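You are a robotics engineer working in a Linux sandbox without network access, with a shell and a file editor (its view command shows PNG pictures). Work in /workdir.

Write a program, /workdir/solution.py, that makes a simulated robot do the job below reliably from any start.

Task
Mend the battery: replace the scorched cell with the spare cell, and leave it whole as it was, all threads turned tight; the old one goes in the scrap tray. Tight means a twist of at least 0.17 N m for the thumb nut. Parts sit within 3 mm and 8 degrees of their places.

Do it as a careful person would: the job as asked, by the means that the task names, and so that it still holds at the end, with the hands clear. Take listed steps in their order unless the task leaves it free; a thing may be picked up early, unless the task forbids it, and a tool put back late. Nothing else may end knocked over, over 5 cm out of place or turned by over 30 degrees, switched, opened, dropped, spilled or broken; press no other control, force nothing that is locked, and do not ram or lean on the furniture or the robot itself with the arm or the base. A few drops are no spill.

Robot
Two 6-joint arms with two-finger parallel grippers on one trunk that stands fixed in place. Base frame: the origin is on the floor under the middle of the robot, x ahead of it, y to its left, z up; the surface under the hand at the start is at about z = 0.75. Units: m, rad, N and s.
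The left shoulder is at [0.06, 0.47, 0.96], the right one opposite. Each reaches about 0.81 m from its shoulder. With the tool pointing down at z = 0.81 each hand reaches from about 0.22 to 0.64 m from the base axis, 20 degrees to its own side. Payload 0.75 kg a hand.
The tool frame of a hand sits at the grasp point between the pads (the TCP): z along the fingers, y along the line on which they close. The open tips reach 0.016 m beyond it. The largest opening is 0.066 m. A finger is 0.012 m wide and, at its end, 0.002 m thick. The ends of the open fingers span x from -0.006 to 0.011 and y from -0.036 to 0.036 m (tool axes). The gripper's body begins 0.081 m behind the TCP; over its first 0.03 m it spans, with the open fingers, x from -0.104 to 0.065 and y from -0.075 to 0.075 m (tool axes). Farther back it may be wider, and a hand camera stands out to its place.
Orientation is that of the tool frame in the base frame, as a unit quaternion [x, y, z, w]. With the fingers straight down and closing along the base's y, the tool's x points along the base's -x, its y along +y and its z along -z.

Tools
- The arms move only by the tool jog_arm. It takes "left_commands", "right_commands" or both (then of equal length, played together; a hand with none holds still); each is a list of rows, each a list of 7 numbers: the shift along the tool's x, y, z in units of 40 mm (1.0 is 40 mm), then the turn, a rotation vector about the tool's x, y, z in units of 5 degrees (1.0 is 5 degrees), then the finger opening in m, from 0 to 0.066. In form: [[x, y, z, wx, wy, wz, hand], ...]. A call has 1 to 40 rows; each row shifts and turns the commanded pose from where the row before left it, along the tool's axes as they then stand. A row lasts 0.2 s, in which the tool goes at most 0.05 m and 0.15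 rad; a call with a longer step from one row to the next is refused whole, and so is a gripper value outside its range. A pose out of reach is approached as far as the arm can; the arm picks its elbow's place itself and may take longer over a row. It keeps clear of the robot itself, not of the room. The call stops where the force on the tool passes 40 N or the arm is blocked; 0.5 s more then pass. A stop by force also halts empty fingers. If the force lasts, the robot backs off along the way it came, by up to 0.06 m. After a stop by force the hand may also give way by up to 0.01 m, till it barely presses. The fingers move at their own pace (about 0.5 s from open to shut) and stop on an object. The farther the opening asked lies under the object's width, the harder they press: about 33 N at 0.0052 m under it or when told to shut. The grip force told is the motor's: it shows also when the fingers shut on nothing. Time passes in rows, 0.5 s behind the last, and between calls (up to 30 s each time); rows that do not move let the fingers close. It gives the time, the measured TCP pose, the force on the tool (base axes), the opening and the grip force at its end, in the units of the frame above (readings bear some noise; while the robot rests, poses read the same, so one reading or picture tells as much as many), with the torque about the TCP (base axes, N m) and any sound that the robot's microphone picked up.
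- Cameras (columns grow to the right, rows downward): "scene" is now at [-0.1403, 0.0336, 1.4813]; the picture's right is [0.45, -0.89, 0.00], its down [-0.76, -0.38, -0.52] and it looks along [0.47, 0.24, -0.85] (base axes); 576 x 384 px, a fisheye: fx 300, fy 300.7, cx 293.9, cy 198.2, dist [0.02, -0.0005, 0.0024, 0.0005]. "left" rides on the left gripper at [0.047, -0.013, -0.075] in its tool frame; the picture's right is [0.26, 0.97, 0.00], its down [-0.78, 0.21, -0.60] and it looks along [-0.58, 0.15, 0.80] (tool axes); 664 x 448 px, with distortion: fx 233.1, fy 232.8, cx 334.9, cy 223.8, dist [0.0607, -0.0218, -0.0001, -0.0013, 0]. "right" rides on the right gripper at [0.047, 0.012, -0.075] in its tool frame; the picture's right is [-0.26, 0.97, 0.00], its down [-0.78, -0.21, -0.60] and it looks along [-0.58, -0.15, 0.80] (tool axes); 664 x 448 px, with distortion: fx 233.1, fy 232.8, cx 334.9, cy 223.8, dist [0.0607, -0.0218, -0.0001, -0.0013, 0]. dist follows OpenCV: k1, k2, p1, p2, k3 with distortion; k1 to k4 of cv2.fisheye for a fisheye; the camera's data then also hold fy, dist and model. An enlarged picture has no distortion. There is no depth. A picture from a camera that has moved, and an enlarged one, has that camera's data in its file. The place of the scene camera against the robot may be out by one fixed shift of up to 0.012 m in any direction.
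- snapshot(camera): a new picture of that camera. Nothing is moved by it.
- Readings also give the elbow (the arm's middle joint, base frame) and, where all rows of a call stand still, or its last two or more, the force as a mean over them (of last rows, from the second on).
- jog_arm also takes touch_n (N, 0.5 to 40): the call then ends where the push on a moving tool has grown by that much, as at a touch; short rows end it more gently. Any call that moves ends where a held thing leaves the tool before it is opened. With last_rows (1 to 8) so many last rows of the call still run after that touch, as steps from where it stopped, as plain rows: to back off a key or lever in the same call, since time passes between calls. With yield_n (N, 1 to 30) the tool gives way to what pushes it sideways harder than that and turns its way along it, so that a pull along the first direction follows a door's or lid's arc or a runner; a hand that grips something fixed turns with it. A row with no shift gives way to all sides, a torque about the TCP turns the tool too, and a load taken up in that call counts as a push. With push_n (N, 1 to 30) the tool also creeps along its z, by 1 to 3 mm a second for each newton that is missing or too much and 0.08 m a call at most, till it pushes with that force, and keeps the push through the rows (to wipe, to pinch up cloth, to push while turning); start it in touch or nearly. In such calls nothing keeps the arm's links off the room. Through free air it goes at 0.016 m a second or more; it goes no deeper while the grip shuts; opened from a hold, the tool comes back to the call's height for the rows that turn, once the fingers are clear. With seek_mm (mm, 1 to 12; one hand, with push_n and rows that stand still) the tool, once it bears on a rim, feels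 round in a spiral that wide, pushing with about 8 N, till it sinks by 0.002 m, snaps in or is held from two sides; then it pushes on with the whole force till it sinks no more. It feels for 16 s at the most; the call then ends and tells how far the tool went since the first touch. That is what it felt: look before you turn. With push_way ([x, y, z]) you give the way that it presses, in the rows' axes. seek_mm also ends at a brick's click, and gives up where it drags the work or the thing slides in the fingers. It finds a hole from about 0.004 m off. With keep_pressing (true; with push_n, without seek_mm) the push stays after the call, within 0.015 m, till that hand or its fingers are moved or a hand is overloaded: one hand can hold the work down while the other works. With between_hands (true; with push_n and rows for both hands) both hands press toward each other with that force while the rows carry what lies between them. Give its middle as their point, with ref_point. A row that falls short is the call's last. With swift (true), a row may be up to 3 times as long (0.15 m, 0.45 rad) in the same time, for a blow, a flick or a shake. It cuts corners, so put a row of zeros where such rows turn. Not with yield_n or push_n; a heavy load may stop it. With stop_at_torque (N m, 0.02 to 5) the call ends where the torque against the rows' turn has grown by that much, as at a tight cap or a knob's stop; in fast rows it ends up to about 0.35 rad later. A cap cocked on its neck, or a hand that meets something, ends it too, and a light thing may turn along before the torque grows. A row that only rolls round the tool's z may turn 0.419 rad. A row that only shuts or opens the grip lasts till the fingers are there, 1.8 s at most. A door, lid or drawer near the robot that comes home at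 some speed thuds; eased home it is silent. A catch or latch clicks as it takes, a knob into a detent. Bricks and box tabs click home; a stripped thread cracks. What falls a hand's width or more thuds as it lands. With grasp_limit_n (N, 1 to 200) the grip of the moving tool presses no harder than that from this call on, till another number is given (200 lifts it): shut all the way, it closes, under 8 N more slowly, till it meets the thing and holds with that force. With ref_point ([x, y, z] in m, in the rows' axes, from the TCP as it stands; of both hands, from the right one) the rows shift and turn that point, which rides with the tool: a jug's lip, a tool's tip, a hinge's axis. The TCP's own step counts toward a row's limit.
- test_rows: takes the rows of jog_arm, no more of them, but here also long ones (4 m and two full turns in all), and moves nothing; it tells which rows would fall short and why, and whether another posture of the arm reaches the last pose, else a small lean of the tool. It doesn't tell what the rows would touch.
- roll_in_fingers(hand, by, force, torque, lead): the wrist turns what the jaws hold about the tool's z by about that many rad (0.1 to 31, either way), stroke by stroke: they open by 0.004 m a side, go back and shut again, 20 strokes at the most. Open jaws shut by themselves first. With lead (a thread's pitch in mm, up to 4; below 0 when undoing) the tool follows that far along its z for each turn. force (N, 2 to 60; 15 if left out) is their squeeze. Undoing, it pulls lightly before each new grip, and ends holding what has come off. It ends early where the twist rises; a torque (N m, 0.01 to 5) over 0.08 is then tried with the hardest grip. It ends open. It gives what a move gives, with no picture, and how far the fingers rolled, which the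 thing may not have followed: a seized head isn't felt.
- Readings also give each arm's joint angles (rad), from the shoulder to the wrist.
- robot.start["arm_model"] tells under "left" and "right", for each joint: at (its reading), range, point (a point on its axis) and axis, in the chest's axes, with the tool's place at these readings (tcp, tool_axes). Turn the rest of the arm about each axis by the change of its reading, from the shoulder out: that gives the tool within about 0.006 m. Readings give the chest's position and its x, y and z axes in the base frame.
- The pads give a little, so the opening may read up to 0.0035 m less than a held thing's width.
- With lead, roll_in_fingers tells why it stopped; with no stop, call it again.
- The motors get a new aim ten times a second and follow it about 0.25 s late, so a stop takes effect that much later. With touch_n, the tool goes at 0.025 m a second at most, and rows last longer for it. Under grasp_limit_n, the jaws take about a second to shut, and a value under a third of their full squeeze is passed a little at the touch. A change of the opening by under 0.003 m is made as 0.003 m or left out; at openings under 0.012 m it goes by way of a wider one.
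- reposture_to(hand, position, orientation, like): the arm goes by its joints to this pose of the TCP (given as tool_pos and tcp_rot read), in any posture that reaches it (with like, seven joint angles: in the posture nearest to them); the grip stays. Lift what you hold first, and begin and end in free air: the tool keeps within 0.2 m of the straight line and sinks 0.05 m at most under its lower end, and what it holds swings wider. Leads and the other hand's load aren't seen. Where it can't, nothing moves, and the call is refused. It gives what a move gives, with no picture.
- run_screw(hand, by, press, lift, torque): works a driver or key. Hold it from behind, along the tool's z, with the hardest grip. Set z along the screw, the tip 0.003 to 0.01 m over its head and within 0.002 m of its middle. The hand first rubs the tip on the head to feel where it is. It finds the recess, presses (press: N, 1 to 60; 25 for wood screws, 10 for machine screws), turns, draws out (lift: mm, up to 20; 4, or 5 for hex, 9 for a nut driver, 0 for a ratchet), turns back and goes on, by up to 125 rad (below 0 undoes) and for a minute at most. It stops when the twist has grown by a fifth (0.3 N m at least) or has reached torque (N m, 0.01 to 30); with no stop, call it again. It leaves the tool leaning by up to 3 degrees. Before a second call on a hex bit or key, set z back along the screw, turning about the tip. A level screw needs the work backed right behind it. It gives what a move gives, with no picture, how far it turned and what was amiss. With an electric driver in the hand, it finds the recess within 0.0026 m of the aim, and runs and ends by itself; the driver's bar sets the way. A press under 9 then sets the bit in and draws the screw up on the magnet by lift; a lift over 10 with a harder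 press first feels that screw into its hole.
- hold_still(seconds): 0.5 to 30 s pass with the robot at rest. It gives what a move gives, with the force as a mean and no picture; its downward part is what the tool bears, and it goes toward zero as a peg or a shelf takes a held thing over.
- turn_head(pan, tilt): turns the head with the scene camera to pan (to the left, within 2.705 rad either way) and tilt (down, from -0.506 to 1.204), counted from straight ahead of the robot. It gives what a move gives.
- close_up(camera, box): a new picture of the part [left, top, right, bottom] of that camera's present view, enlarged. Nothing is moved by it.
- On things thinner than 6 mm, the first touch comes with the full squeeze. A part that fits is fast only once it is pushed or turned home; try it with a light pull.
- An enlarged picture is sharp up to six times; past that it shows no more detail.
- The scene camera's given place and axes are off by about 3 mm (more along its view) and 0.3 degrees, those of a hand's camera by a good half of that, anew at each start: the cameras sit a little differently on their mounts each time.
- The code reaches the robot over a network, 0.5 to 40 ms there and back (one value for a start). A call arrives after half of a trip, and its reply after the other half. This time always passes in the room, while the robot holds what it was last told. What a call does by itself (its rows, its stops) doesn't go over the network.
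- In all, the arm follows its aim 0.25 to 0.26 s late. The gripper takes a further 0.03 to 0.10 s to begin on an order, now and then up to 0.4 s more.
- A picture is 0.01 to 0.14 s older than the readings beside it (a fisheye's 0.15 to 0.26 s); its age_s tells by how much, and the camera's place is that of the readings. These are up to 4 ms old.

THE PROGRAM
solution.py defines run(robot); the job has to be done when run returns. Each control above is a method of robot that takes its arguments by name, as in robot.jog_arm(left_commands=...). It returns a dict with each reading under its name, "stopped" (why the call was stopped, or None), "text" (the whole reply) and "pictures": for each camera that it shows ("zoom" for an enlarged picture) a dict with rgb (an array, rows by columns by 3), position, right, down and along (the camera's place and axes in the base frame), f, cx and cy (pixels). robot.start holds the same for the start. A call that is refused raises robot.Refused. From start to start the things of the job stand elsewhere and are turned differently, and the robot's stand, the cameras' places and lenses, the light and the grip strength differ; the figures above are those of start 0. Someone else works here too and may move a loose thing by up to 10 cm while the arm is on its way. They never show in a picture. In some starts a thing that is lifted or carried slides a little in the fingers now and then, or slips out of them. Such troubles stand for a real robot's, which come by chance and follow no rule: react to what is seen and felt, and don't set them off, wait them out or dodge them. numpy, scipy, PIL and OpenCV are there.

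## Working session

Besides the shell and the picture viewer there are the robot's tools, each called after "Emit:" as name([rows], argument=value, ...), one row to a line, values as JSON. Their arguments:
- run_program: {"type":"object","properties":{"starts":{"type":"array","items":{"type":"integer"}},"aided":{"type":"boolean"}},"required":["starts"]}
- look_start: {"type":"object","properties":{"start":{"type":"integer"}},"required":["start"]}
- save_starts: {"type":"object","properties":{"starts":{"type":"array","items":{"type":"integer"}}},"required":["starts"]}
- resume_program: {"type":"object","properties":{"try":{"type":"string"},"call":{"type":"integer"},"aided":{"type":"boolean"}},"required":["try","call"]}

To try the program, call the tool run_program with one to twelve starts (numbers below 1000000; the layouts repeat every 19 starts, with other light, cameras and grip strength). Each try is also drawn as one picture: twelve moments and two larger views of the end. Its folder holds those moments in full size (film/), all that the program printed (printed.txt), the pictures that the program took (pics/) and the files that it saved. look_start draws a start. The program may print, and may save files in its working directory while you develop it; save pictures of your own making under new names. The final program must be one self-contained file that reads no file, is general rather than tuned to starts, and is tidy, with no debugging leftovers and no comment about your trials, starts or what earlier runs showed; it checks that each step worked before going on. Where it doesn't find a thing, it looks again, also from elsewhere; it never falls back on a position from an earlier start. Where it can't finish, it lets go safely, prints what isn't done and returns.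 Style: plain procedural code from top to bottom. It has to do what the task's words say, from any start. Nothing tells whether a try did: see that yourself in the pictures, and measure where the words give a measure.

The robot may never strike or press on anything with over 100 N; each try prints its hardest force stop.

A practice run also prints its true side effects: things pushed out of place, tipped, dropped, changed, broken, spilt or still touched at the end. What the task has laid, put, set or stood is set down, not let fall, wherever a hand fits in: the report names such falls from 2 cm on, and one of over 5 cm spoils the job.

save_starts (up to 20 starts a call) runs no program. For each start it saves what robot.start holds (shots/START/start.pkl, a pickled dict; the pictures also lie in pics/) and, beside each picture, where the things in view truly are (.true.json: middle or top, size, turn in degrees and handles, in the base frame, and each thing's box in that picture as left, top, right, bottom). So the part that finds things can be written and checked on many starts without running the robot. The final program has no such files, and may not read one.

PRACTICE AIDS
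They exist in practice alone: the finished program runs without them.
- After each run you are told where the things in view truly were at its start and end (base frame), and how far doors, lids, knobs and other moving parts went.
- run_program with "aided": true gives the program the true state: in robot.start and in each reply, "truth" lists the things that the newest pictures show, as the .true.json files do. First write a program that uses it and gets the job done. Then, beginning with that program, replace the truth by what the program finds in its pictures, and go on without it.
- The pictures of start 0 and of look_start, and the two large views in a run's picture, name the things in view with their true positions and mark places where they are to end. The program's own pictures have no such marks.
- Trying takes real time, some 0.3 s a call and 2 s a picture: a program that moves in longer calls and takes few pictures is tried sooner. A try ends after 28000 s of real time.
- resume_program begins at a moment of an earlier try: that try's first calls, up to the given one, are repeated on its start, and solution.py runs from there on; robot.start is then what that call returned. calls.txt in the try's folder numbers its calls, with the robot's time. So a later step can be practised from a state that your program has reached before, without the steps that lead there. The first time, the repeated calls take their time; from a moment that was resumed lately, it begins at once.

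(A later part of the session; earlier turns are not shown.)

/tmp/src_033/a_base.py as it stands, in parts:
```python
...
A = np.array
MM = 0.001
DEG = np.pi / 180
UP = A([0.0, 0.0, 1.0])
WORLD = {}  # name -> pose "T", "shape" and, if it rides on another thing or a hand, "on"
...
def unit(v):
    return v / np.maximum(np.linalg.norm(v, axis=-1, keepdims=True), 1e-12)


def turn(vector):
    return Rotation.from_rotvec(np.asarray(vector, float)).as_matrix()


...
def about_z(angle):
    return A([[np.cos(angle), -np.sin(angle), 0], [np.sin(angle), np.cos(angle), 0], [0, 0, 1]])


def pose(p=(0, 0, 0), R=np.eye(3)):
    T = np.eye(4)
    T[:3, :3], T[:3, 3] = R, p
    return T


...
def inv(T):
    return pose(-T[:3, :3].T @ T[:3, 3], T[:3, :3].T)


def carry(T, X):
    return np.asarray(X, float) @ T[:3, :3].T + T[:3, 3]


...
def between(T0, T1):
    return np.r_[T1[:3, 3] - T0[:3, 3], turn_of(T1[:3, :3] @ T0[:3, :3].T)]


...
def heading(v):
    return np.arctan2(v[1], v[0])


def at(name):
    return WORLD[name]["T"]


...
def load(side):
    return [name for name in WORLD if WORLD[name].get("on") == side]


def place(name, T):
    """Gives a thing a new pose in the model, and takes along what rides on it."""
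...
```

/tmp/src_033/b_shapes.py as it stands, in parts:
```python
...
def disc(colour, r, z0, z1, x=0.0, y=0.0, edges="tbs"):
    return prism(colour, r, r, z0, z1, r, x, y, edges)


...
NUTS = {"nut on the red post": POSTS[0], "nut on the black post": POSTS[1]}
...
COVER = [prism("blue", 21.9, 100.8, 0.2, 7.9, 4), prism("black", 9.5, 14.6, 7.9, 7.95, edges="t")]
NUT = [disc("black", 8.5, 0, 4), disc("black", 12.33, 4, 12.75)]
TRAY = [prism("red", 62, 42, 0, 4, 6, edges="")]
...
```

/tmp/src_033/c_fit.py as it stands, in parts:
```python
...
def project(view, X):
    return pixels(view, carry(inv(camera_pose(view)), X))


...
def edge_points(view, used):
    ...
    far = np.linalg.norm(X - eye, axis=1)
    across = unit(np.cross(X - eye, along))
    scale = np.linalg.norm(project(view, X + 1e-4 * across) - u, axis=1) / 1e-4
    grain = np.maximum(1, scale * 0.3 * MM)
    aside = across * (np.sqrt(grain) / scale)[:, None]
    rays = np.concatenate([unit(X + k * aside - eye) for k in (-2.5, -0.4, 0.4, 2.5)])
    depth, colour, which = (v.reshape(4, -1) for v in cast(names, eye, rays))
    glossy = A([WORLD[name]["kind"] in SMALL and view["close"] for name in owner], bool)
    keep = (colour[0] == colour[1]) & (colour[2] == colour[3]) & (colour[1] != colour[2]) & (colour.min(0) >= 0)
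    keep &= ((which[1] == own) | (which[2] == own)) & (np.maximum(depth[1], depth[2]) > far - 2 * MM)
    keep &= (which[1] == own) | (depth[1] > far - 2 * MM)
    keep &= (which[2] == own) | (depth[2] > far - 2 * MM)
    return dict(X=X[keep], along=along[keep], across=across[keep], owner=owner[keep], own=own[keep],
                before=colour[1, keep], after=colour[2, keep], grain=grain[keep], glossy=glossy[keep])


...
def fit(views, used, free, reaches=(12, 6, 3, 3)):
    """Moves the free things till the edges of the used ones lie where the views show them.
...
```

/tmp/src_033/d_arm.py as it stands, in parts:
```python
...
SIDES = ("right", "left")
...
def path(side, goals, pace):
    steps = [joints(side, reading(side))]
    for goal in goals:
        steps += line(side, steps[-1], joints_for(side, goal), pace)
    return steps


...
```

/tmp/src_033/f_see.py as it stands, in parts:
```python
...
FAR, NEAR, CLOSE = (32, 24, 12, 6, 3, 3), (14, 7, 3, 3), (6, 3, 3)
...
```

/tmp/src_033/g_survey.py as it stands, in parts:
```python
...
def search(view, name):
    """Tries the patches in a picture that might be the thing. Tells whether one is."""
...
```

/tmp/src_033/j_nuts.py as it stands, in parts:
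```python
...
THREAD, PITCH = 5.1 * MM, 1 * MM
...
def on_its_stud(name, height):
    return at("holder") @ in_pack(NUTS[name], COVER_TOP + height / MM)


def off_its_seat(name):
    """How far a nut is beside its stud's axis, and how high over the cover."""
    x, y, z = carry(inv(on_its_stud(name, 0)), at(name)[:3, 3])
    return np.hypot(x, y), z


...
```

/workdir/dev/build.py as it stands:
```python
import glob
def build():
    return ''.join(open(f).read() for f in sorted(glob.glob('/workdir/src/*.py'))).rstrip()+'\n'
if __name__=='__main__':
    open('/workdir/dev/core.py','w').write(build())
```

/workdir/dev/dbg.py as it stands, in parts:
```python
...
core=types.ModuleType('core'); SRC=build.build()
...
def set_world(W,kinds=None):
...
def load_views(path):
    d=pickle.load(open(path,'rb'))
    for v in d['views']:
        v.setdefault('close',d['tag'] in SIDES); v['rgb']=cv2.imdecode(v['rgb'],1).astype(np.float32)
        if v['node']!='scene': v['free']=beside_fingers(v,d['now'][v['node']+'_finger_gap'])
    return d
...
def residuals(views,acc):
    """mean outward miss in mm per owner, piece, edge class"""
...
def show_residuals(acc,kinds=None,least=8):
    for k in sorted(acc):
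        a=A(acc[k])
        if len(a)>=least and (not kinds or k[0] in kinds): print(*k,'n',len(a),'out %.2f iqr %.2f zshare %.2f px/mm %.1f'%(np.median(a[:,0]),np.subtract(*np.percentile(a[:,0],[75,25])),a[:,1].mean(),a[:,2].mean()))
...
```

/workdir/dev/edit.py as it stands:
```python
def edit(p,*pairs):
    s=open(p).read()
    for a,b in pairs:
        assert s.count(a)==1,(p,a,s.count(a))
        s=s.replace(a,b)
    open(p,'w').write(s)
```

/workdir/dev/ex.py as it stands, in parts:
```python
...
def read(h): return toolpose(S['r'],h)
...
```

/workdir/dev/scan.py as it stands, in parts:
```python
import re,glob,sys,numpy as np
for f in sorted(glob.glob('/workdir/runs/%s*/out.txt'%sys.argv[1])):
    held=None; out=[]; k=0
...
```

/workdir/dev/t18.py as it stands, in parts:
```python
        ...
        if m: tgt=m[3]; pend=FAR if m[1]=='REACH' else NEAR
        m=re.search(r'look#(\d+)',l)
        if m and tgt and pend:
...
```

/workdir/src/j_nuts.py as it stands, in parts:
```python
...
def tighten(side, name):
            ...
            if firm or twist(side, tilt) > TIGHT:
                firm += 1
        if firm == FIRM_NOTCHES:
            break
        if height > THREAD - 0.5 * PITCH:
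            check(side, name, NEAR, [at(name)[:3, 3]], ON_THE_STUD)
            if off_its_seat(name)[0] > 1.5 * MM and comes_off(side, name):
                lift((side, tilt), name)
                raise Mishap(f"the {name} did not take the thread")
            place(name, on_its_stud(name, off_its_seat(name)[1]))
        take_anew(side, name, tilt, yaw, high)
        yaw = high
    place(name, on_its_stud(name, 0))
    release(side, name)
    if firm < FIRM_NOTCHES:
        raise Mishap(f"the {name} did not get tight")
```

View /workdir/pics/m.png

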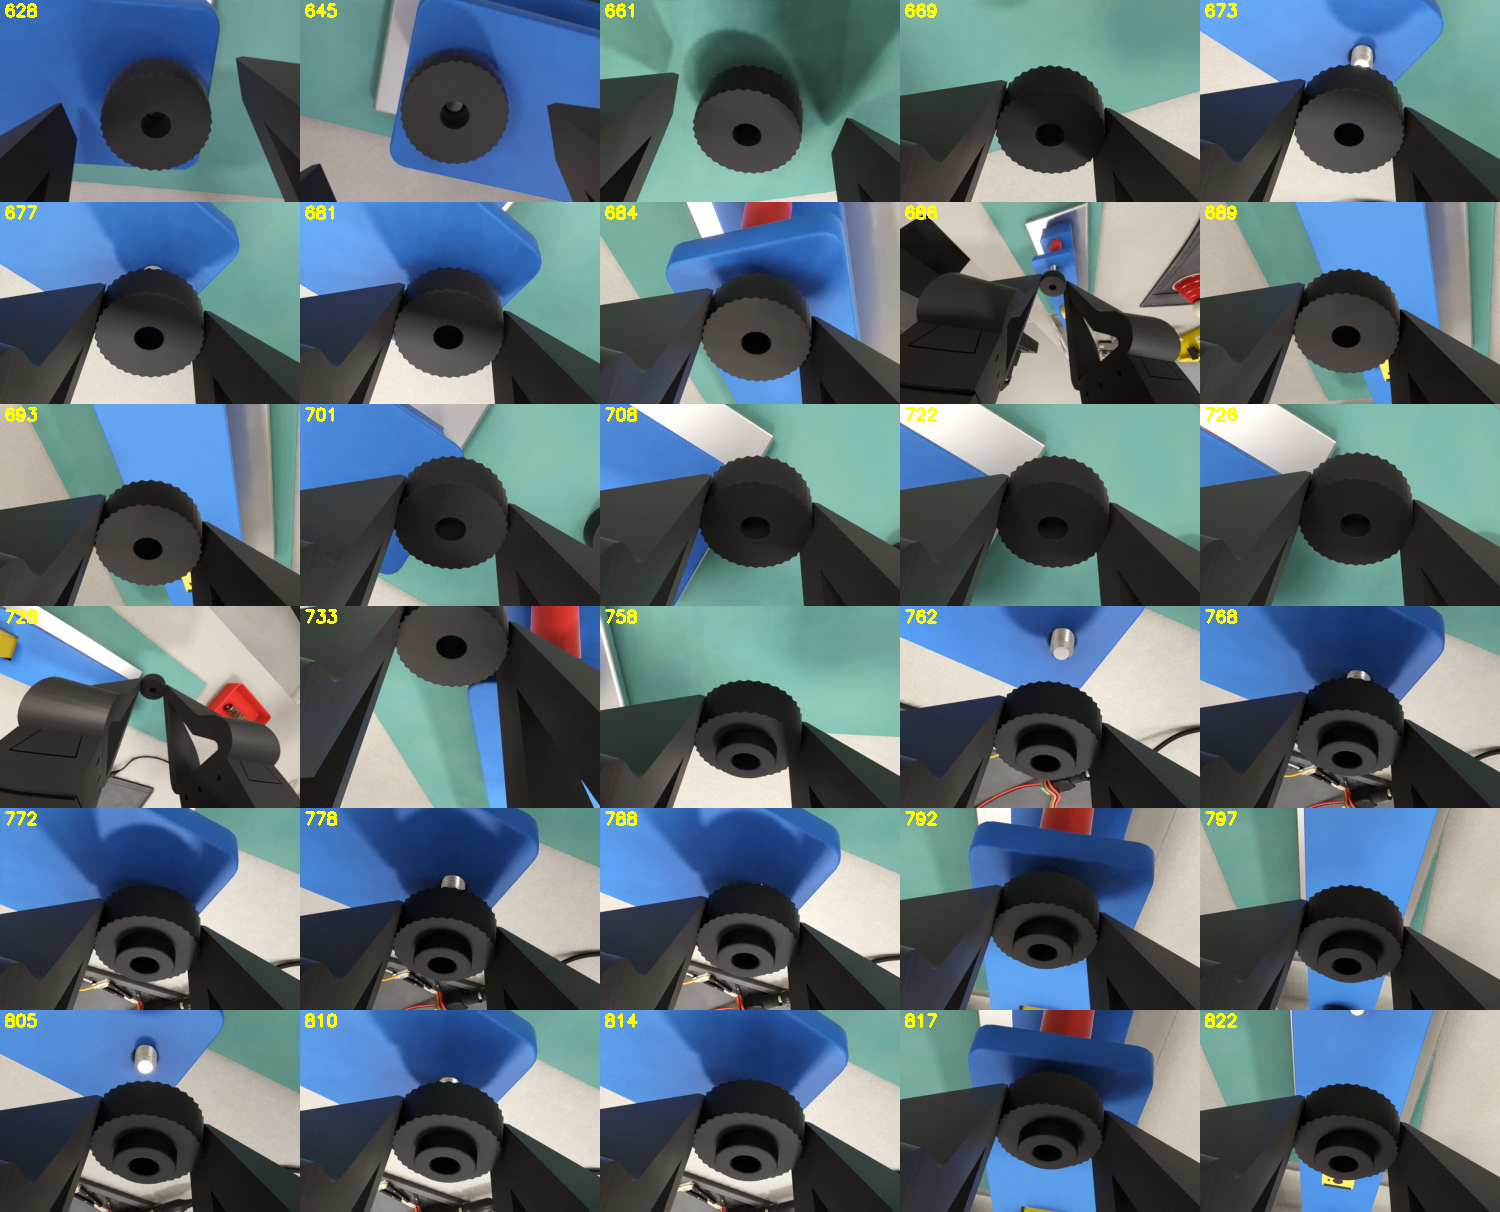

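```bash
cd /workdir && diff /tmp/src_028/j_nuts.py src/j_nuts.py; diff /tmp/src_028/i_handle.py src/i_handle.py; diff /tmp/src_028/f_see.py src/f_see.py;  diff /tmp/src_028/d_arm.py src/d_arm.py; sed -n '150,200p' dev/dbg.py; cat dev/nutrel.py
```

```text
4c4,5
< TIGHT = 0.32  # N m as the wrist reads it: the 0.17 asked for, the wrist's own friction, and a margin
---
> TIGHT = 0.3  # N m as the wrist reads it: the 0.17 asked for, the wrist's own friction, and a margin
> NOTCH, FIRM_NOTCHES = 5 * DEG, 7  # that reading is rough, so the hand goes on till its fingers slip round the nut
89c90
<     yaw = yaw_of(side, (low + high) / 2)
---
>     yaw, firm = yaw_of(side, (low + high) / 2), 0
96,99c97,102
<         while not free and yaw > low and twist(side, tilt) < TIGHT:
<             sweep(side, name, tilt, yaw, yaw - 5 * DEG)
<             yaw -= 5 * DEG
<         if twist(side, tilt) > TIGHT:
---
>         while not free and yaw > low and firm < FIRM_NOTCHES:
>             sweep(side, name, tilt, yaw, yaw - NOTCH)
>             yaw -= NOTCH
>             if firm or twist(side, tilt) > TIGHT:
>                 firm += 1
>         if firm == FIRM_NOTCHES:
109d111
<     tight = twist(side, tilt) > TIGHT
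112c114
<     if not tight:
---
>     if firm < FIRM_NOTCHES:
12a13,14
>         if WORLD[name]["on"] == "holder" and NOW["setbacks"] > 1:
>             lose(name)
35a38
>     gap, over = OPENING[WORLD[name]["kind"]], above(at(name) @ hold, 0.04)
37,38c40,41
<     ARMS[side]["gap"] = OPEN
<     travel(side, above(at(name) @ hold, 0.04))
---
>     ARMS[side]["gap"] = OPEN if crowding(side, over, OPEN, riders(name)) < np.inf else gap
>     travel(side, over)
40c43
<     ARMS[side]["gap"] = OPENING[WORLD[name]["kind"]]
---
>     ARMS[side]["gap"] = gap
45a49,50
>     if room(carry(above(at(name) @ hold, 0.003), np.r_[BODY_SKIN, fingers(gap)]), riders(name)) < 0.5 * MM:
>         raise Mishap(f"the {side} hand has no room round the {name}")
69c74
<     WORLD[name].update(on=way[0], way=way)
---
>     WORLD[name].update(on=way[0], way=way, fallen=False)
9a10
> FALLEN = [5, 5, 5, 8, 8, 8]
114c115
<     return LYING if abs(at(name)[2, 2]) < 0.7 else ON_A_SURFACE
---
>     return FALLEN if WORLD[name]["fallen"] else LYING if abs(at(name)[2, 2]) < 0.7 else ON_A_SURFACE
167c168,169
<     mask = (colour_maps(np.maximum(rgb, 0))[..., COLOURS.index(colour)] > 0.5) & (rgb[..., 0] >= 0)
---
>     maps = colour_maps(np.maximum(rgb, 0))
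>     mask = (maps[..., COLOURS.index(colour)] > 0.5) & (maps[..., COLOURS.index("black")] < 0.5)
182c184,186
<     """Tries the guessed poses of a thing on a picture and keeps the best. Tells whether that one is shown."""
---
>     """Tries the guessed poses of a thing on a picture and keeps the best.
> 
>     Tells how many of its edge points were found, or 0 if the picture does not show it."""
195c199
<     return there
---
>     return count[0] if there else 0
78c78
<     """Plays rows and one at rest. Tells whether they ran to their end."""
---
>     """Plays rows and one at rest. Tells whether they ran to their end, if the options ask for a stop."""
83a84,85
>             if not options:
>                 raise Mishap(f"the {side} arm was {NOW['stopped']}")
def _count_recover():
    S['recovers']=S.get('recovers',0)+1
    if S['recovers']>S.get('max_recover',99): raise SystemExit('too many recoveries')
wrap('recover',_count_recover)
wrap('find_all',None,lambda r,c: checkpoint('found'))
import sys; sys.path.insert(0,'/workdir/dev')
from dbg import *
run,name=sys.argv[1],'nut on the %s post'%sys.argv[2]
for n in range(int(sys.argv[3]),int(sys.argv[4])+1):
    d=pickle.load(open('/workdir/runs/%s/ov/%03d.pkl'%(run,n),'rb')); set_world(d['world']); side=d['tag']
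    if side not in SIDES: continue
    T=inv(on_its_stud(name,0))@at(name); H=inv(at(side))@at(name)
    print(n,'nut-seat',T[:3,3]/MM,'tilt',T[:2,2]/DEG,'in hand',H[:3,3]/MM,'hand z %.1f'%((at(side)-on_its_stud(name,0))[2,3]/MM),len(d['views']))
```

```bash
cd /workdir && cat dev/rel.py | head -30; ls shots | head -3; python - <<'EOF'
import json,glob
f=sorted(glob.glob('/workdir/shots/*/*/*.true.json')+glob.glob('/workdir/shots/*/*.true.json'))[0]
d=json.load(open(f)); print(f); print([t for t in (d if isinstance(d,list) else d.get('things',d)) if 'nut' in t['name']][:1])
EOF
grep -c . runs/028_start44/out.txt; for r in runs/028_start* runs/027_start* runs/026_start*; do python - $r <<'EOF'
import sys,re
L=open(sys.argv[1]+'/out.txt').read().split('\n')
res=[];on=False;cur=None
for l in L:
    if 'STEP put_on' in l: on=True
    if on and 'SET_DOWN' in l: cur=[0,0,0]; res.append(cur)
    if on and 'TIGHTEN' in l: cur=None
    if cur is not None:
        if 'look#' in l: cur[0]+=1
        if 'COMES_OFF' in l: cur[1]+=1
        if "'touching': True" in l and 'move' in l: cur[2]+=1
print(sys.argv[1][5:],res,sum('PRINT' in l for l in L),end=' | ')
EOF
done
```

```text
# rel.py run name n0 n1 : pose of a thing relative to the holder / hand at each look
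import sys,glob; sys.path.insert(0,'/workdir/dev')
from dbg import *
run,key=sys.argv[1:3]
for n in range(int(sys.argv[3]),int(sys.argv[4])+1):
    try: d=pickle.load(open('/workdir/runs/%s/ov/%03d.pkl'%(run,n),'rb'))
    except: continue
    W=d['world']; name=[m for m in W if short(m)==key][0]; side=d['tag']
    if side not in SIDES: continue
    r=inv(W['holder']['T'])@W[name]['T']; h=inv(W[side]['T'])@W[name]['T']
    print(n,W[name]['on'],'in pack',r[:3,3]/MM,'axis',r[:2,2]/DEG,'yaw %.1f'%(heading(r[:3,0])/DEG),'| in hand',h[:3,3]/MM,h[:2,2]/DEG,'F',A(d['now'][side+'_contact_force']),'pack',W['holder']['T'][:2,3]/MM,'%.1f'%(heading(W['holder']['T'][:3,0])/DEG))
0
1
10
/workdir/shots/0/pics/000_left.true.json
[{'name': 'thumb nut', 'centre': [0.4, -0.022, 0.848], 'size': [0.025, 0.025, 0.013], 'yaw': -90.0, 'tilt': 0, 'foot_top_z': [0.841, 0.854]}]
516
028_start29 [[7, 1, 4], [5, 0, 1]] 0 | 028_start36 [[8, 2, 7], [6, 0, 1]] 0 | 028_start40 [[4, 0, 1], [4, 0, 1]] 0 | 028_start43 [[4, 0, 1], [4, 0, 1]] 0 | 028_start44 [[4, 0, 1], [4, 0, 1]] 0 | 028_start46 [[7, 1, 4], [4, 0, 1]] 0 | 028_start48 [[4, 0, 1], [5, 0, 1]] 0 | 028_start53 [[4, 0, 1], [4, 0, 1]] 1 | 028_start56 [[4, 0, 1], [5, 0, 1]] 0 | 028_start64 [[4, 0, 1], [4, 0, 1]] 1 | 028_start65 [[5, 0, 1], [5, 0, 1]] 0 | 028_start74 [[6, 1, 4], [7, 1, 4]] 0 | 027_start38 [[11, 0, 3], [4, 0, 1], [4, 0, 1]] 0 | 027_start41 [[10, 0, 3], [4, 0, 1], [5, 0, 1]] 0 | 027_start44 [[9, 0, 3], [4, 0, 1], [4, 0, 1]] 1 | 027_start48 [[11, 0, 2]] 8 | 027_start59 [[12, 0, 3], [4, 0, 1], [4, 0, 1]] 0 | 027_start62 [[11, 0, 5], [4, 0, 1], [5, 0, 1]] 0 | 027_start65 [] 8 | 027_start70 [[11, 0, 5], [4, 0, 1], [4, 0, 1]] 0 | 027_start71 [[9, 0, 3], [4, 0, 1], [4, 0, 1]] 0 | 027_start73 [[11, 0, 3], [4, 0, 1], [7, 1, 4]] 0 | 027_start74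 [] 5 | 027_start75 [[9, 0, 3], [4, 0, 1], [4, 0, 1]] 0 | 026_start38 [] 1 | 026_start39 [[11, 0, 3], [11, 0, 7], [4, 0, 1]] 0 | 026_start41 [[11, 0, 3], [4, 0, 1], [36, 0, 24], [2, 0, 0]] 5 | 026_start42 [[12, 0, 6], [13, 0, 7], [6, 0, 3], [4, 0, 1]] 1 | 026_start44 [] 11 | 026_start45 [[9, 0, 3], [4, 0, 1], [4, 0, 1]] 0 | 026_start47 [[10, 0, 3], [10, 0, 5], [4, 0, 1]] 0 | 026_start48 [[12, 0, 5], [4, 0, 1], [22, 0, 13], [27, 0, 24], [4, 0, 1], [5, 0, 1], [5, 0, 1]] 4 | 026_start49 [[9, 0, 3], [7, 0, 3], [4, 0, 1]] 0 | 026_start50 [[9, 0, 3], [4, 0, 1], [5, 0, 1]] 0 | 026_start53 [[19, 0, 11], [4, 0, 1], [4, 0, 1]] 0 | 026_start55 [[13, 0, 7], [4, 0, 1], [4, 0, 1]] 0 | 
```

```bash
cd /workdir && for r in 028_start74 028_start36; do echo == $r; awk '/STEP put_on/{on=1} on&&/SET_DOWN/{p=1} p{print} /sweep/{if(p){p=0}}' runs/$r/out.txt | grep -v travel | sed 's/| mat.*N\(red\|black\)/| N\1/; s/  */ /g' | cut -c1-210 | head -48; done
```

```text
== 028_start74
 632 739.7 SET_DOWN right nut on the black post holder
 633 748.0 move right 5 miss [-1.9 1.8 0.6 0.1 -0.2 0.4] F [2.5 1.7 4.3] Tz -0.01 gap 23.8 
 634 748.0 look#149 right d [-0.3 -1.5 -0.3 0.2 -0.2 0.1] holder[ 1. -0.3 -0. 0. -0. -0. ] Nblack[-0.3 -0.1 0.7 -0.2 0.4 0.1] | Nblack 28/28
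 636 748.0 look#150 right d [-0.1 -0. -0.2 -0. 0. -0. ] Nblack[ 0.1 0. -0.4 0. -0.7 0.1] | Nblack 56/56
 637 750.1 move right 1 miss [-2.6 0.3 0.6 0.3 0.2 0.2] F [2.5 1.6 4. ] Tz -0.04 gap 23.8 {'pace': 0.01}
 638 751.0 move right 1 miss [-2.3 -0.3 -1.6 -0.1 0.5 0.2] F [-12.2 -7.7 -0.9] Tz 0.01 gap 23.8 {'pace': 0.01}
 639 751.9 move right 1 miss [-1. 0.1 -1.4 -0.1 0.2 0.2] F [-0.7 -0.8 -1.9] Tz 0.02 gap 23.8 {'pace': 0.01}
 640 752.8 move right 1 miss [-0.8 0.2 -1.1 -0. 0.1 0.2] F [ 0.3 0.3 -3.7] Tz -0.02 gap 23.8 {'pace': 0.01}
 641 753.7 move right 1 miss [-0.3 0.1 -0.6 -0.1 0. -0.1] F [-4.5 -3.1 -2.6] Tz -0.00 gap 23.8 {'pace': 0.01}
 643 753.7 look#151 right d [ 0.1 -0.4 -0. 0.2 -0.2 0. ] Nblack[-0.1 0. 0. -0.1 -0.9 0.3] | Nblack 62/62
 644 755.3 move right 1 miss [ 2.3 0.8 2.9 0.2 -0.4 0. ] F [13.5 8.3 0.2] Tz 0.01 gap 23.8 {'pace': 0.004, 'touching': True}
 647 756.2 look#152 right d [-0.3 0.2 -0.3 -0. 0. 0.1] | Nblack 53/53
 647 756.2 COMES_OFF right nut on the black post
 648 758.1 move right 1 miss [ 0.8 -0.1 -0.2 -0.2 -0.1 -0. ] F [ 0. -0.1 -6.4] Tz -0.01 gap 23.8 {'pace': 0.004, 'touching': True}
 649 758.1 guess#153 holder True (489.3 -106.7 755.5 | z-axis az -167 pol 0.3, x az -1.6) holder 91/92 first 0/0 second 0/0 fourth 0/0 board 117/124 cover 53/57 spare 0/0 TRIED 262/273 262/273
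 650 759.3 move right 1 miss [ 0. 0.1 0.9 0. -0. -0. ] F [-9. -5.8 -0.6] Tz -0.03 gap 23.8 {'pace': 0.008, 'touching': True}
 651 760.2 move right 1 miss [ 1.2 2. 1.9 0.2 -0.1 -0. ] F [13.3 9.6 -1.4] Tz 0.01 gap 23.8 {'pace': 0.01}
 652 761.1 move right 1 miss [ 0.6 1.4 1.3 0.1 0. -0. ] F [13.8 8.4 -1.4] Tz 0.05 gap 23.8 {'pace': 0.01}
 653 762.0 move right 1 miss [0.6 1.4 1.1 0.2 0.1 0.1] F [12.8 8.6 -1.1] Tz 0.01 gap 23.8 {'pace': 0.01}
 654 762.9 move right 1 miss [ 1.1 -1. 0.9 -0.1 -0.6 0.1] F [13.7 7.9 -2.1] Tz 0.00 gap 23.8 {'pace': 0.01}
 655 763.9 move right 1 miss [-0.6 -0.7 -0.8 -0.2 0. 0.1] F [-9.5 -5.4 0.4] Tz 0.01 gap 23.8 {'pace': 0.01}
 657 763.9 look#154 right d [ 0.3 0. 0. -0. 0.1 -0.1] Nblack[-0.3 -0.1 -0.1 0.2 -2.5 0.2] | Nblack 62/62
 658 765.5 move right 1 miss [-0.4 -0.2 0.3 0.1 0. -0.1] F [12.1 6.4 -1.1] Tz 0.03 gap 23.8 {'pace': 0.004, 'touching': True}
 661 766.4 look#155 right d [-0.5 0.3 0.5 -0.1 -0.4 0.1] Nblack[-0.6 0. -0.1 0.1 -2.2 -0. ] | Nblack 59/59
 661 766.4 TIGHTEN right nut on the black post
 661 766.4 ROOM nut on the black post right [ 0. -45.2 194.8]
 662 770.6 sweep 0 196 -> -45 miss [-2.1 -0.2 -1.4 1.2 -5.2 0.1] F [4.9 4.3 1.2] Tz -0.04 gap 24.1 h 5.1 pack (489.6 -106.7 756.0 | z-axis az -23 pol 0.0, x az -2.0) {'stop_at_torque': 0.13}
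 742 870.8 SET_DOWN right nut on the red post holder
 743 877.4 move right 5 miss [ 0.1 1.1 5.6 0.7 -0.3 1. ] F [2.8 2.9 3.9] Tz -0.04 gap 23.5 
 744 877.4 look#169 right d [-3.2 -1.3 -0.6 0.6 -0.9 0.3] Nred[ 0.5 -0.2 -0.4 -0.3 1.5 0.2] | Nred 31/35
 746 877.4 look#170 right d [ 0.1 -0.1 -0.2 -0.1 0.1 -0.1] Nred[ 0.3 0. -0.8 -0.3 0. 0.2] | Nred 64/72 tray 6/6
 747 879.3 move right 1 miss [-0.3 2.6 3.8 0.2 -0.1 0.7] F [3.4 2.4 3.6] Tz 0.02 gap 23.5 {'pace': 0.01}
 748 880.2 move right 1 miss [-1.4 1.4 0.4 0.2 0.3 0.5] F [ 8.8 5.1 -3.9] Tz 0.05 gap 23.5 {'pace': 0.01}
 749 881.1 move right 1 miss [-1.3 1.3 0.7 0.3 0.2 0.4] F [ 9.3 6.4 -2.6] Tz 0.01 gap 23.5 {'pace': 0.01}
 750 882.0 move right 1 miss [-0.3 -0. 0.1 0.3 -0.2 -0.3] F [13.2 9. -3.2] Tz -0.03 gap 23.5 {'pace': 0.01}
 752 882.0 look#171 right d [ 0.2 -0.2 0. -0.1 0.1 -0.1] | Nred 47/56
 753 883.5 move right 1 miss [ 1. 0.8 3.8 0.5 -0.2 -0.2] F [-15.2 -11.6 4.5] Tz 0.05 gap 23.5 {'pace': 0.004, 'touching': True}
 756 884.4 look#172 right d [-0.2 1.2 0.3 -0.1 -0.1 0.1] | Nred 52/57 tray 4/4
 756 884.4 COMES_OFF right nut on the red post
 757 886.0 move right 1 miss [-0.1 0.3 -0.7 -0.3 0.4 0. ] F [ 2.1 1.7 -4.6] Tz 0.07 gap 23.5 {'pace': 0.004, 'touching': True}
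 758 886.0 guess#173 holder True (489.4 -106.2 756.1 | z-axis az -17 pol 0.2, x az -1.3) holder 0/0 first 0/0 second 0/0 fourth 0/0 board 0/0 cover 35/35 Nblack 0/0 spare 0/0 TRIED 35/35 34/35
 759 887.0 move right 1 miss [ 0.3 -0.2 0.5 -0.1 -0.2 -0.1] F [-6.3 -4.4 -1.1] Tz 0.03 gap 23.5 {'pace': 0.008, 'touching': True}
 760 887.9 move right 1 miss [ 1.1 0.9 -0.7 0.1 -0. 0.1] F [14. 10.2 -3.4] Tz 0.00 gap 23.5 {'pace': 0.01}
 761 888.9 move right 1 miss [ 0.3 0.4 0.3 0.1 -0. 0.1] F [15.8 10.4 -3. ] Tz 0.03 gap 23.5 {'pace': 0.01}
 763 888.9 look#174 right d [ 0.2 0.1 -0.5 -0.2 0.1 -0. ] Nred[-0.3 -0.4 -0. 0.3 -4.4 -0.2] | Nred 50/53 tray 10/10
 764 890.2 move right 1 miss [-1. -1.2 -1.1 -0.1 0.1 -0.3] F [-15.3 -11. -0.3] Tz 0.00 gap 23.5 {'pace': 0.01}
 765 891.2 move right 1 miss [-1.1 -1.1 -1. -0.1 -0.2 0.1] F [-11. -7.6 0.1] Tz -0.01 gap 23.5 {'pace': 0.01}
 766 892.1 move right 1 miss [-0.3 0.2 -0.5 -0. -0.1 0.2] F [-15.8 -10.4 -0.3] Tz -0.07 gap 23.5 {'pace': 0.01}
== 028_start36
 574 714.9 SET_DOWN right nut on the black post holder
 575 723.6 move right 5 miss [-0.9 -0.5 -0.3 -0.1 0.1 -0.3] F [2.3 2. 3.7] Tz -0.04 gap 23.9 
 576 723.6 look#134 right d [-1.8 -0.1 0.7 0.2 0.5 -0.2] holder[ 1.1 0.8 -0. -0. 0. -0.5] Nblack[-0.5 -0.2 1.2 -0.3 0.6 0.1] | Nblack 28/28
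 578 723.6 look#135 right d [-0.2 -0.2 -0.4 0. -0. -0. ] Nblack[ 0.2 0.1 -0.7 0.1 -0.5 -0. ] | Nblack 55/55
 579 725.8 move right 1 miss [-0.7 0.5 -3.4 -0. 0.1 0.1] F [4.2 2.9 3.7] Tz -0.04 gap 23.9 {'pace': 0.01}
 580 726.7 move right 1 miss [-1. -0.4 -1.6 -0.1 0.1 -0.1] F [-1.9 -1.1 -6.1] Tz 0.05 gap 23.9 {'pace': 0.01}
 581 727.6 move right 1 miss [-1. 0.1 -1.1 -0. 0.1 -0.2] F [-1.7 -0.9 -1.9] Tz -0.04 gap 23.9 {'pace': 0.01}
 582 728.6 move right 1 miss [-0.4 0.4 -0.6 -0. 0. -0.1] F [-4.4 -1.5 -1. ] Tz 0.00 gap 23.9 {'pace': 0.01}
 584 728.6 look#136 right d [ 0.6 -0.1 0.4 0. 0.1 0. ] | Nblack 61/61
 585 730.3 move right 1 miss [ 2.5 1. 4.2 0.1 -0.6 -0. ] F [4. 2.4 3.4] Tz 0.05 gap 23.9 {'pace': 0.004, 'touching': True}
 588 731.3 look#137 right d [ 0.3 0.6 0.3 -0. 0.1 -0.1] Nblack[ 0.1 0.1 0. -0.1 0.5 -0. ] | Nblack 59/59
 588 731.3 COMES_OFF right nut on the black post
 589 733.0 move right 1 miss [ 1.7 0.6 0.6 -0.1 -0.1 -0. ] F [-0.6 -0.3 -5.6] Tz -0.00 gap 23.9 {'pace': 0.004, 'touching': True}
 590 733.0 guess#138 holder True (481.8 -105.3 756.2 | z-axis az -4 pol 0.1, x az 5.3) holder 97/99 first 0/0 second 0/0 fourth 0/0 board 86/95 cover 54/56 spare 0/0 TRIED 237/250 237/250
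 591 734.3 move right 1 miss [ 0.4 0.4 -1. -0. 0.1 0. ] F [-3.9 -3.1 2. ] Tz -0.03 gap 23.9 {'pace': 0.008, 'touching': True}
 592 735.3 move right 1 miss [ 0.7 1.7 1.7 0.1 -0.4 -0.1] F [12.3 8.3 -3.1] Tz 0.01 gap 23.9 {'pace': 0.01}
 593 736.2 move right 1 miss [-0.5 0.7 0.3 0.2 0.1 -0.1] F [-7.4 -3.6 1.2] Tz 0.02 gap 23.9 {'pace': 0.01}
 594 737.2 move right 1 miss [-0.4 0.2 -0.1 -0.1 0. 0.3] F [-1.2 0.5 -0.2] Tz 0.03 gap 23.9 {'pace': 0.01}
 596 737.2 look#139 right d [-0.1 -0.5 -0.2 0. -0.2 0.1] Nblack[-0.4 -0.3 -0.1 0.3 -4.4 -0.3] | Nblack 59/62
 597 738.9 move right 1 miss [ 1.4 -0.3 0.8 0.1 -0. -0.1] F [12.7 7.6 -2. ] Tz -0.01 gap 23.9 {'pace': 0.004, 'touching': True}
 600 739.8 look#140 right d [-0.2 0.5 -0.1 -0.1 0. -0.2] Nblack[-0.1 0. -0.1 0.3 -0.9 -0. ] | Nblack 58/61
 600 739.8 COMES_OFF right nut on the black post
 601 741.5 move right 1 miss [ 0.1 -0.4 0.4 -0.3 0.2 -0.2] F [ 2.7 1.6 -4.6] Tz 0.03 gap 23.9 {'pace': 0.004, 'touching': True}
 602 741.5 guess#141 holder True (482.1 -105.9 755.7 | z-axis az 74 pol 0.2, x az 5.0) holder 86/92 first 0/0 second 0/0 fourth 0/0 board 95/104 cover 59/60 spare 0/0 TRIED 240/256 240/256
 603 742.8 move right 1 miss [ 0.2 -0.2 0.9 -0. 0. 0.1] F [-3.7 -2.3 2.3] Tz 0.05 gap 23.9 {'pace': 0.008, 'touching': True}
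 604 743.8 move right 1 miss [ 2.2 -0.4 2.4 -0. 0. -0.1] F [12.5 8.1 -1.3] Tz 0.03 gap 23.9 {'pace': 0.01}
 605 744.7 move right 1 miss [ 1.1 0.1 0.8 -0.1 0.1 -0.2] F [12.8 8.6 -1.5] Tz -0.00 gap 23.9 {'pace': 0.01}
 606 745.6 move right 1 miss [0.6 0.9 0.4 0.3 0. 0.4] F [13.3 8.2 -1.8] Tz 0.02 gap 23.9 {'pace': 0.01}
 607 746.6 move right 1 miss [ 0.9 0.3 0.3 0.1 -0.1 -0. ] F [ 9.5 4.9 -2.6] Tz -0.03 gap 23.9 {'pace': 0.01}
 608 747.6 move right 1 miss [-0. -0.3 -0.4 0.1 0. -0.2] F [10.8 7.3 -1. ] Tz -0.00 gap 23.9 {'pace': 0.01}
 610 747.6 look#142 right d [ 0.1 0.3 0.4 -0.1 0.1 0. ] Nblack[ 0.2 0.1 0.1 -0.2 2.4 -0. ] | Nblack 62/62
 611 749.3 move right 1 miss [-1.4 -0.8 1. -0.3 -0.1 -0.2] F [-11.3 -6.9 -1.1] Tz 0.02 gap 23.6 {'pace': 0.004, 'touching': True}
 614 750.3 look#143 right d [ 1.7 -0.9 -0.6 0.2 0.7 0.2] holder[ 0. -1.1 -0. 0. -0. 0.2] Nblack[-0.1 0. -0. -0. -1.7 0. ] | Nblack 62/62
 614 750.3 TIGHTEN right nut on the black post
 614 750.3 ROOM nut on the black post right [ 0. -39.3 194.7]
 615 754.2 sweep 0 194 -> -39 miss [-1.2 -0.7 -2.1 0.3 -3.3 0.3] F [ 1.6 1.8 -1.5] Tz -0.08 gap 23.2 h 5.1 pack (481.7 -106.3 756.0 | z-axis az -55 pol 0.0, x az 5.3) {'stop_at_torque': 0.13}
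 698 860.4 SET_DOWN right nut on the red post holder
 699 864.6 move right 5 miss [-3.5 -0.5 1.5 -0.1 0.1 -0. ] F [-14.5 -11.8 -2.2] Tz -0.00 gap 23.2 
 700 864.6 look#159 right d [-1.7 -5.3 4.2 0. 0.8 0.1] holder[ 1.9 -5.2 0. 0. -0. 0. ] Nred[-0. -0. 0.5 -0.2 0.7 0.1] | Nred 21/21 tray 20/20
 702 864.6 look#160 right d [ 0.4 -0.1 -0.2 0.1 0.1 -0.1] Nred[-0.1 0. -0.3 0.1 -1.1 -0. ] | Nred 40/40 tray 20/20
 703 866.6 move right 1 miss [-1.1 -1.2 -2.1 -0.6 0.6 -0.1] F [-10.6 -9.9 0.2] Tz 0.01 gap 23.2 {'pace': 0.01}
 704 867.6 move right 1 miss [-0.1 0.1 0.1 0. -0. 0.3] F [10.8 9.1 -2.4] Tz -0.06 gap 23.2 {'pace': 0.01}
 706 867.6 look#161 right d [-0.2 1.6 0.3 -0.1 -0. -0.1] | Nred 46/46 tray 20/20
 707 869.0 move right 1 miss [ 0.1 1.8 1.6 0.3 -0.3 -0.1] F [17. 14.2 -1.6] Tz -0.05 gap 23.2 {'pace': 0.01}
 708 869.9 move right 1 miss [-1.4 0.9 -0.3 -0. 0.1 -0.1] F [4.5 4.1 2. ] Tz 0.02 gap 23.2 {'pace': 0.01}
 709 870.9 move right 1 miss [-0.6 1.6 2.6 0.1 -0.1 0. ] F [-5.9 -4.7 0.3] Tz 0.02 gap 23.2 {'pace': 0.01}
 710 871.8 move right 1 miss [ 0.1 1.8 2.6 0.3 -0.4 0.2] F [4.4 4.5 3.5] Tz 0.06 gap 23.2 {'pace': 0.01}
 711 872.8 move right 1 miss [-0.1 1.3 0.9 0.1 -0.1 -0. ] F [ 0.2 -0.1 0.6] Tz 0.00 gap 23.2 {'pace': 0.01}
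```

```bash
cd /workdir && export OMP_NUM_THREADS=1 && cat > dev/land.py <<'EOF'
# land.py runs... : every landing of a nut on its stud and its outcome
import sys,re,glob; sys.path.insert(0,'/workdir/dev')
from dbg import *
for r in sorted(sum((glob.glob('/workdir/runs/%s*'%p) for p in sys.argv[1:]),[])):
    try: L=open(r+'/out.txt').read().split('\n')
    except: continue
    name=None; out=[]
    for i,l in enumerate(L):
        m=re.search(r'SET_DOWN (\w+) (nut on the \w+ post) holder',l)
        if m: side,name=m.groups()
        elif 'SET_DOWN' in l or 'REACH' in l: name=None
        if not name: continue
        m=re.search(r'look#(\d+)',l)
        if m: last=int(m.group(1))
        if 'COMES_OFF' in l or 'TIGHTEN' in l:
            d=pickle.load(open(r+'/ov/%03d.pkl'%last,'rb')); set_world(d['world'])
            T=inv(on_its_stud(name,THREAD))@at(name); H=inv(at(side))@at(name)
            way=heading(np.cross(at(side)[:3,1],UP)); off=about_z(-way)@(at(name)-on_its_stud(name,THREAD))[:3,3]/MM
            nxt=L[i+1:i+12]
            if 'COMES_OFF' in l:
                res='caught' if 'TIGHTEN' in ' '.join(nxt[:4]) else 'off'
                if res=='caught': skip=True
            else:
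                if 'guess#' in L[i-2]: name=None; continue
                rest_=L[i+1:i+60]; k=[j for j,x in enumerate(rest_) if 'did not take' in x]
                res='FAIL' if k else 'ok'
            print(r[14:].replace('_start','/'),name[11:14],'%5.1f %5.1f %5.1f'%tuple(off),'tilt %4.1f'%(np.arccos(T[2,2])/DEG),'swing %5.1f'%(np.arcsin(H[0,2])/DEG),res)
            if 'TIGHTEN' in l: name=None
EOF
python dev/land.py 027 028 032 > /tmp/land.txt; wc -l /tmp/land.txt; grep -v ' ok' /tmp/land.txt; awk '/ ok/{r=sqrt($3*$3+$4*$4); printf "%.1f/%.1f/%.0f ", r,$5,$7}' /tmp/land.txt
```

```text
49 /tmp/land.txt
027/73 red   0.4  -0.7   2.0 tilt  0.9 swing   1.7 off
028/29 bla   1.1   0.9  -0.5 tilt  1.1 swing   2.4 off
028/36 bla  -3.6  -0.3   2.4 tilt  1.0 swing   0.9 off
028/36 bla  -1.3   0.5  -1.4 tilt  1.0 swing   6.3 off
028/46 bla  -1.3  -0.5   0.1 tilt  0.5 swing   2.1 off
028/74 bla  -4.0  -0.5   1.1 tilt  0.4 swing   2.2 off
028/74 red   2.4  -1.1   2.4 tilt  1.1 swing -39.1 off
1.2/-0.4/2 0.2/0.9/0 0.5/-0.0/0 0.6/-0.5/2 1.1/-0.3/1 0.8/0.6/1 0.7/-0.7/1 0.4/0.6/1 0.2/-0.7/1 0.4/0.2/1 0.2/-0.8/1 1.1/0.3/0 0.9/-0.1/0 1.0/0.3/0 1.0/-0.3/0 1.6/-1.4/1 1.2/-0.4/0 1.5/1.5/1 0.8/0.1/1 0.4/0.0/2 0.8/-1.8/2 0.6/-0.1/1 1.5/-0.7/2 0.7/0.8/2 0.9/-0.4/1 0.4/0.3/1 0.8/-0.0/1 0.2/0.1/0 1.1/-0.5/0 0.1/-0.3/0 1.2/-0.3/1 1.3/-0.3/2 0.7/-0.3/0 0.2/0.0/1 0.6/-0.0/0 0.7/0.4/0 1.6/-0.8/3 0.3/-0.2/2 0.7/-0.7/0 0.4/-0.4/1 1.3/-1.2/2 0.1/-0.4/1 
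```

```bash
cd /workdir && export OMP_NUM_THREADS=1 && python - <<'EOF'
import sys; sys.path.insert(0,'dev')
from dbg import *
ims=[]
for r,n in (('028_start74',150),('028_start74',155),('028_start74',172),('028_start36',143),('028_start40',None),('028_start43',None)):
    if n is None:
        L=open('runs/%s/out.txt'%r).read().split('\n'); import re
        i=[k for k,l in enumerate(L) if 'TIGHTEN' in l][-1]; n=int(re.search(r'look#(\d+)',L[i-1]).group(1))
    d=load_views('runs/%s/ov/%03d.pkl'%(r,n)); set_world(d['world']); v=d['views'][-1]
    name=[m for m in NUTS if WORLD[m]['on'] in SIDES][0]
    u=project(v,carry(at(name),[0,0,0.008])).astype(int)
    im=(np.clip(v['rgb']/255,0,1)**0.5*255).astype(np.uint8)
    a=np.linspace(0,2*np.pi,24)
    for rr,z,c in((3,12.75,(0,255,0)),(12.33,12.75,(255,255,0))):
        for p in project(v,carry(at(name),np.c_[rr*np.cos(a),rr*np.sin(a),0*a+z]*MM)): cv2.circle(im,tuple(np.round(p).astype(int).tolist()),1,c,-1)
    im=cv2.copyMakeBorder(im,200,200,200,200,0); ims.append(cv2.resize(im[u[1]+40:u[1]+360,u[0]+40:u[0]+360],(440,440)))
    print(r,n,v['rgb'].shape)
cv2.imwrite('pics/m.png',np.vstack([np.hstack(ims[:3]),np.hstack(ims[3:])])[...,::-1])
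EOF
```

```text
028_start74 150 (447, 664, 3)
028_start74 155 (447, 664, 3)
028_start74 172 (447, 664, 3)
028_start36 143 (447, 664, 3)
028_start40 147 (447, 664, 3)
028_start43 156 (447, 664, 3)
```

View /workdir/pics/m.png

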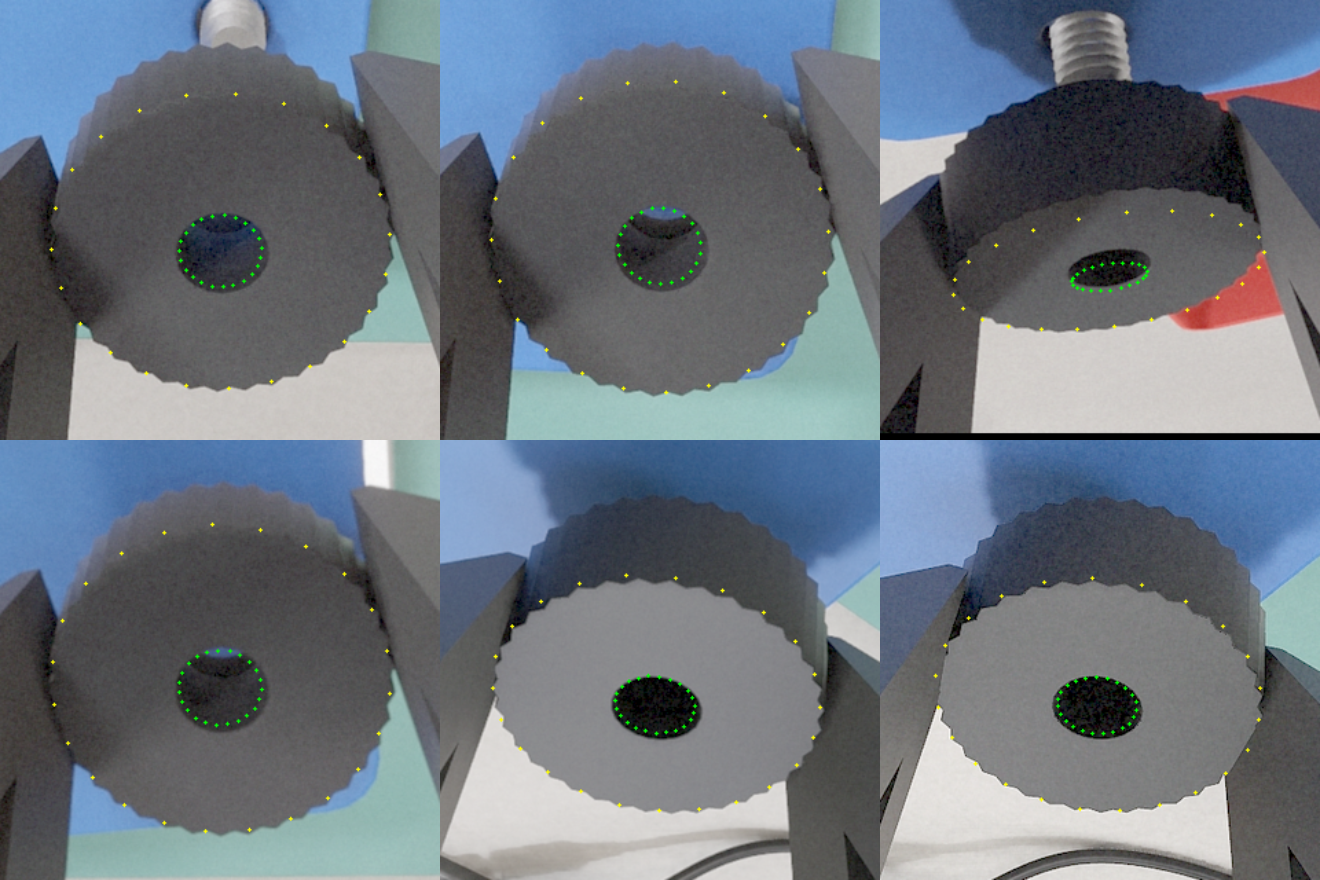

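```bash
cd /workdir && export OMP_NUM_THREADS=1 && python - <<'EOF'
exec(open('dev/edit.py').read())
edit('src/b_shapes.py',('''NUT = [disc("black", 8.5, 0, 4), disc("black", 12.33, 4, 12.75)]''','''NUT = [disc("black", 8.5, 0, 4), disc("black", 12.33, 4, 12.75), disc("black", 3.3, 12.75, 12.8, edges="t")]'''))
edit('src/c_fit.py',('''    keep = (colour[0] == colour[1]) & (colour[2] == colour[3]) & (colour[1] != colour[2]) & (colour.min(0) >= 0)
''','''    # A nut is black all over, but seen large it shows its rim and its hole, which tell how it leans.
    crease = glossy & (grain > 1.5) & np.isin(owner, list(NUTS))
    keep = (colour[0] == colour[1]) & (colour[2] == colour[3]) & (colour.min(0) >= 0)
    keep &= (colour[1] != colour[2]) | crease
'''))
EOF
cat > dev/t22.py <<'EOF'
import sys,re,glob; sys.path.insert(0,'/workdir/dev')
from dbg import *
# views of nuts that sit on their studs, with open fingers round them
items=[]
for r in sorted(glob.glob('/workdir/runs/028_*')+glob.glob('/workdir/runs/027_*')):
    L=open(r+'/out.txt').read().split('\n'); got=[]
    for i,l in enumerate(L):
        m=re.search(r'STEP (take_off|put_on) (nut.*)',l)
        if m: name=m.group(2)
        if 'look#' in l and 'sweep' in L[i-1] and 'grip' in L[i-2] and ' 0.04' in L[i-2]:
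            got.append((r,int(re.search(r'look#(\d+)',l).group(1)),name))
    items+=got[1::max(1,len(got)//3)]
pickle.dump(items,open('/tmp/nutviews.pkl','wb'))
print(len(items))
EOF
python dev/t22.py
cat > dev/t23.py <<'EOF'
import sys; sys.path.insert(0,'/workdir/dev')
from dbg import *
items=pickle.load(open('/tmp/nutviews.pkl','rb'))
if len(sys.argv)>1: core.NUT=eval(sys.argv[1])
E=[];acc={};C=[]
for r,n,name in items:
    d=load_views(r+'/ov/%03d.pkl'%n); set_world(d['world']); side=d['tag']; views=d['views']
    T0=core.on_its_stud(name,core.off_its_seat(name)[1]); place(name,T0)
    core.fit(views[-1:],[name],{name:[2,2,2,.01,.01,.01]},CLOSE); residuals(views[-1:],acc); T0=at(name)
    WORLD[name]['on']=side
    for sw in (-6,6):
        Tm=T0@pose([0,0,.008]); place(name,pose(Tm[:3,3],turn(at(side)[:3,1]*sw*DEG)@T0[:3,:3])@pose([0,0,-.008]))
        c=core.fit(views,[name],{name:[2,1,2,1.5,8,1.5]},NEAR)[name]
        e=between(T0,at(name)); y=at(side)[:3,1]; x=unit(np.cross(y,UP))
        E.append([sw,np.cross(T0[:3,2],at(name)[:3,2])@y/DEG,e[:3]@x/MM,e[2]/MM,c[0]/c[1]])
E=A(E)
for sw in(-6,6):
    e=E[E[:,0]==sw]; print(sw,'swing med %.1f sd %.1f max %.1f | x %.2f sd %.2f | z %.2f sd %.2f | ratio med %.2f min %.2f'%(np.median(e[:,1]),e[:,1].std(),np.abs(e[:,1]).max(),e[:,2].mean(),e[:,2].std(),e[:,3].mean(),e[:,3].std(),np.median(e[:,4]),e[:,4].min()))
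show_residuals(acc)
EOF
python dev/t23.py; cp src/c_fit.py /tmp/c_new.py; cp /tmp/src_033/c_fit.py src/; python dev/t23.py | head -2; cp /tmp/c_new.py src/c_fit.py
```

```text
76
-6 swing med -0.3 sd 0.6 max 2.3 | x 0.18 sd 0.15 | z -0.28 sd 0.13 | ratio med 0.98 min 0.94
6 swing med 0.3 sd 0.5 max 1.2 | x 0.05 sd 0.13 | z -0.22 sd 0.11 | ratio med 0.98 min 0.94
nut 1 b black/blue n 1562 out -0.02 iqr 0.20 zshare -0.23 px/mm 10.0
nut 1 b black/teal n 29 out 0.01 iqr 0.13 zshare -0.01 px/mm 9.5
nut 1 s black/blue n 472 out 0.05 iqr 0.12 zshare -0.00 px/mm 9.9
nut 1 s black/teal n 113 out 0.07 iqr 0.07 zshare 0.00 px/mm 10.0
nut 1 t black/any n 129 out 0.00 iqr 0.19 zshare 0.57 px/mm 9.3
nut 1 t black/black n 1072 out 0.03 iqr 0.33 zshare -0.30 px/mm 10.8
nut 1 t black/blue n 982 out 0.01 iqr 0.19 zshare 0.30 px/mm 9.7
nut 1 t black/green n 9 out -0.12 iqr 0.14 zshare 0.52 px/mm 9.4
nut 1 t black/teal n 1005 out -0.01 iqr 0.18 zshare 0.40 px/mm 9.6
nut 2 t black/black n 1520 out 0.03 iqr 0.06 zshare 0.03 px/mm 10.0
-6 swing med -3.4 sd 1.6 max 7.8 | x 0.65 sd 0.28 | z -0.47 sd 0.19 | ratio med 1.00 min 0.97
6 swing med -0.0 sd 0.9 max 2.2 | x 0.08 sd 0.14 | z -0.23 sd 0.12 | ratio med 1.00 min 0.96
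```

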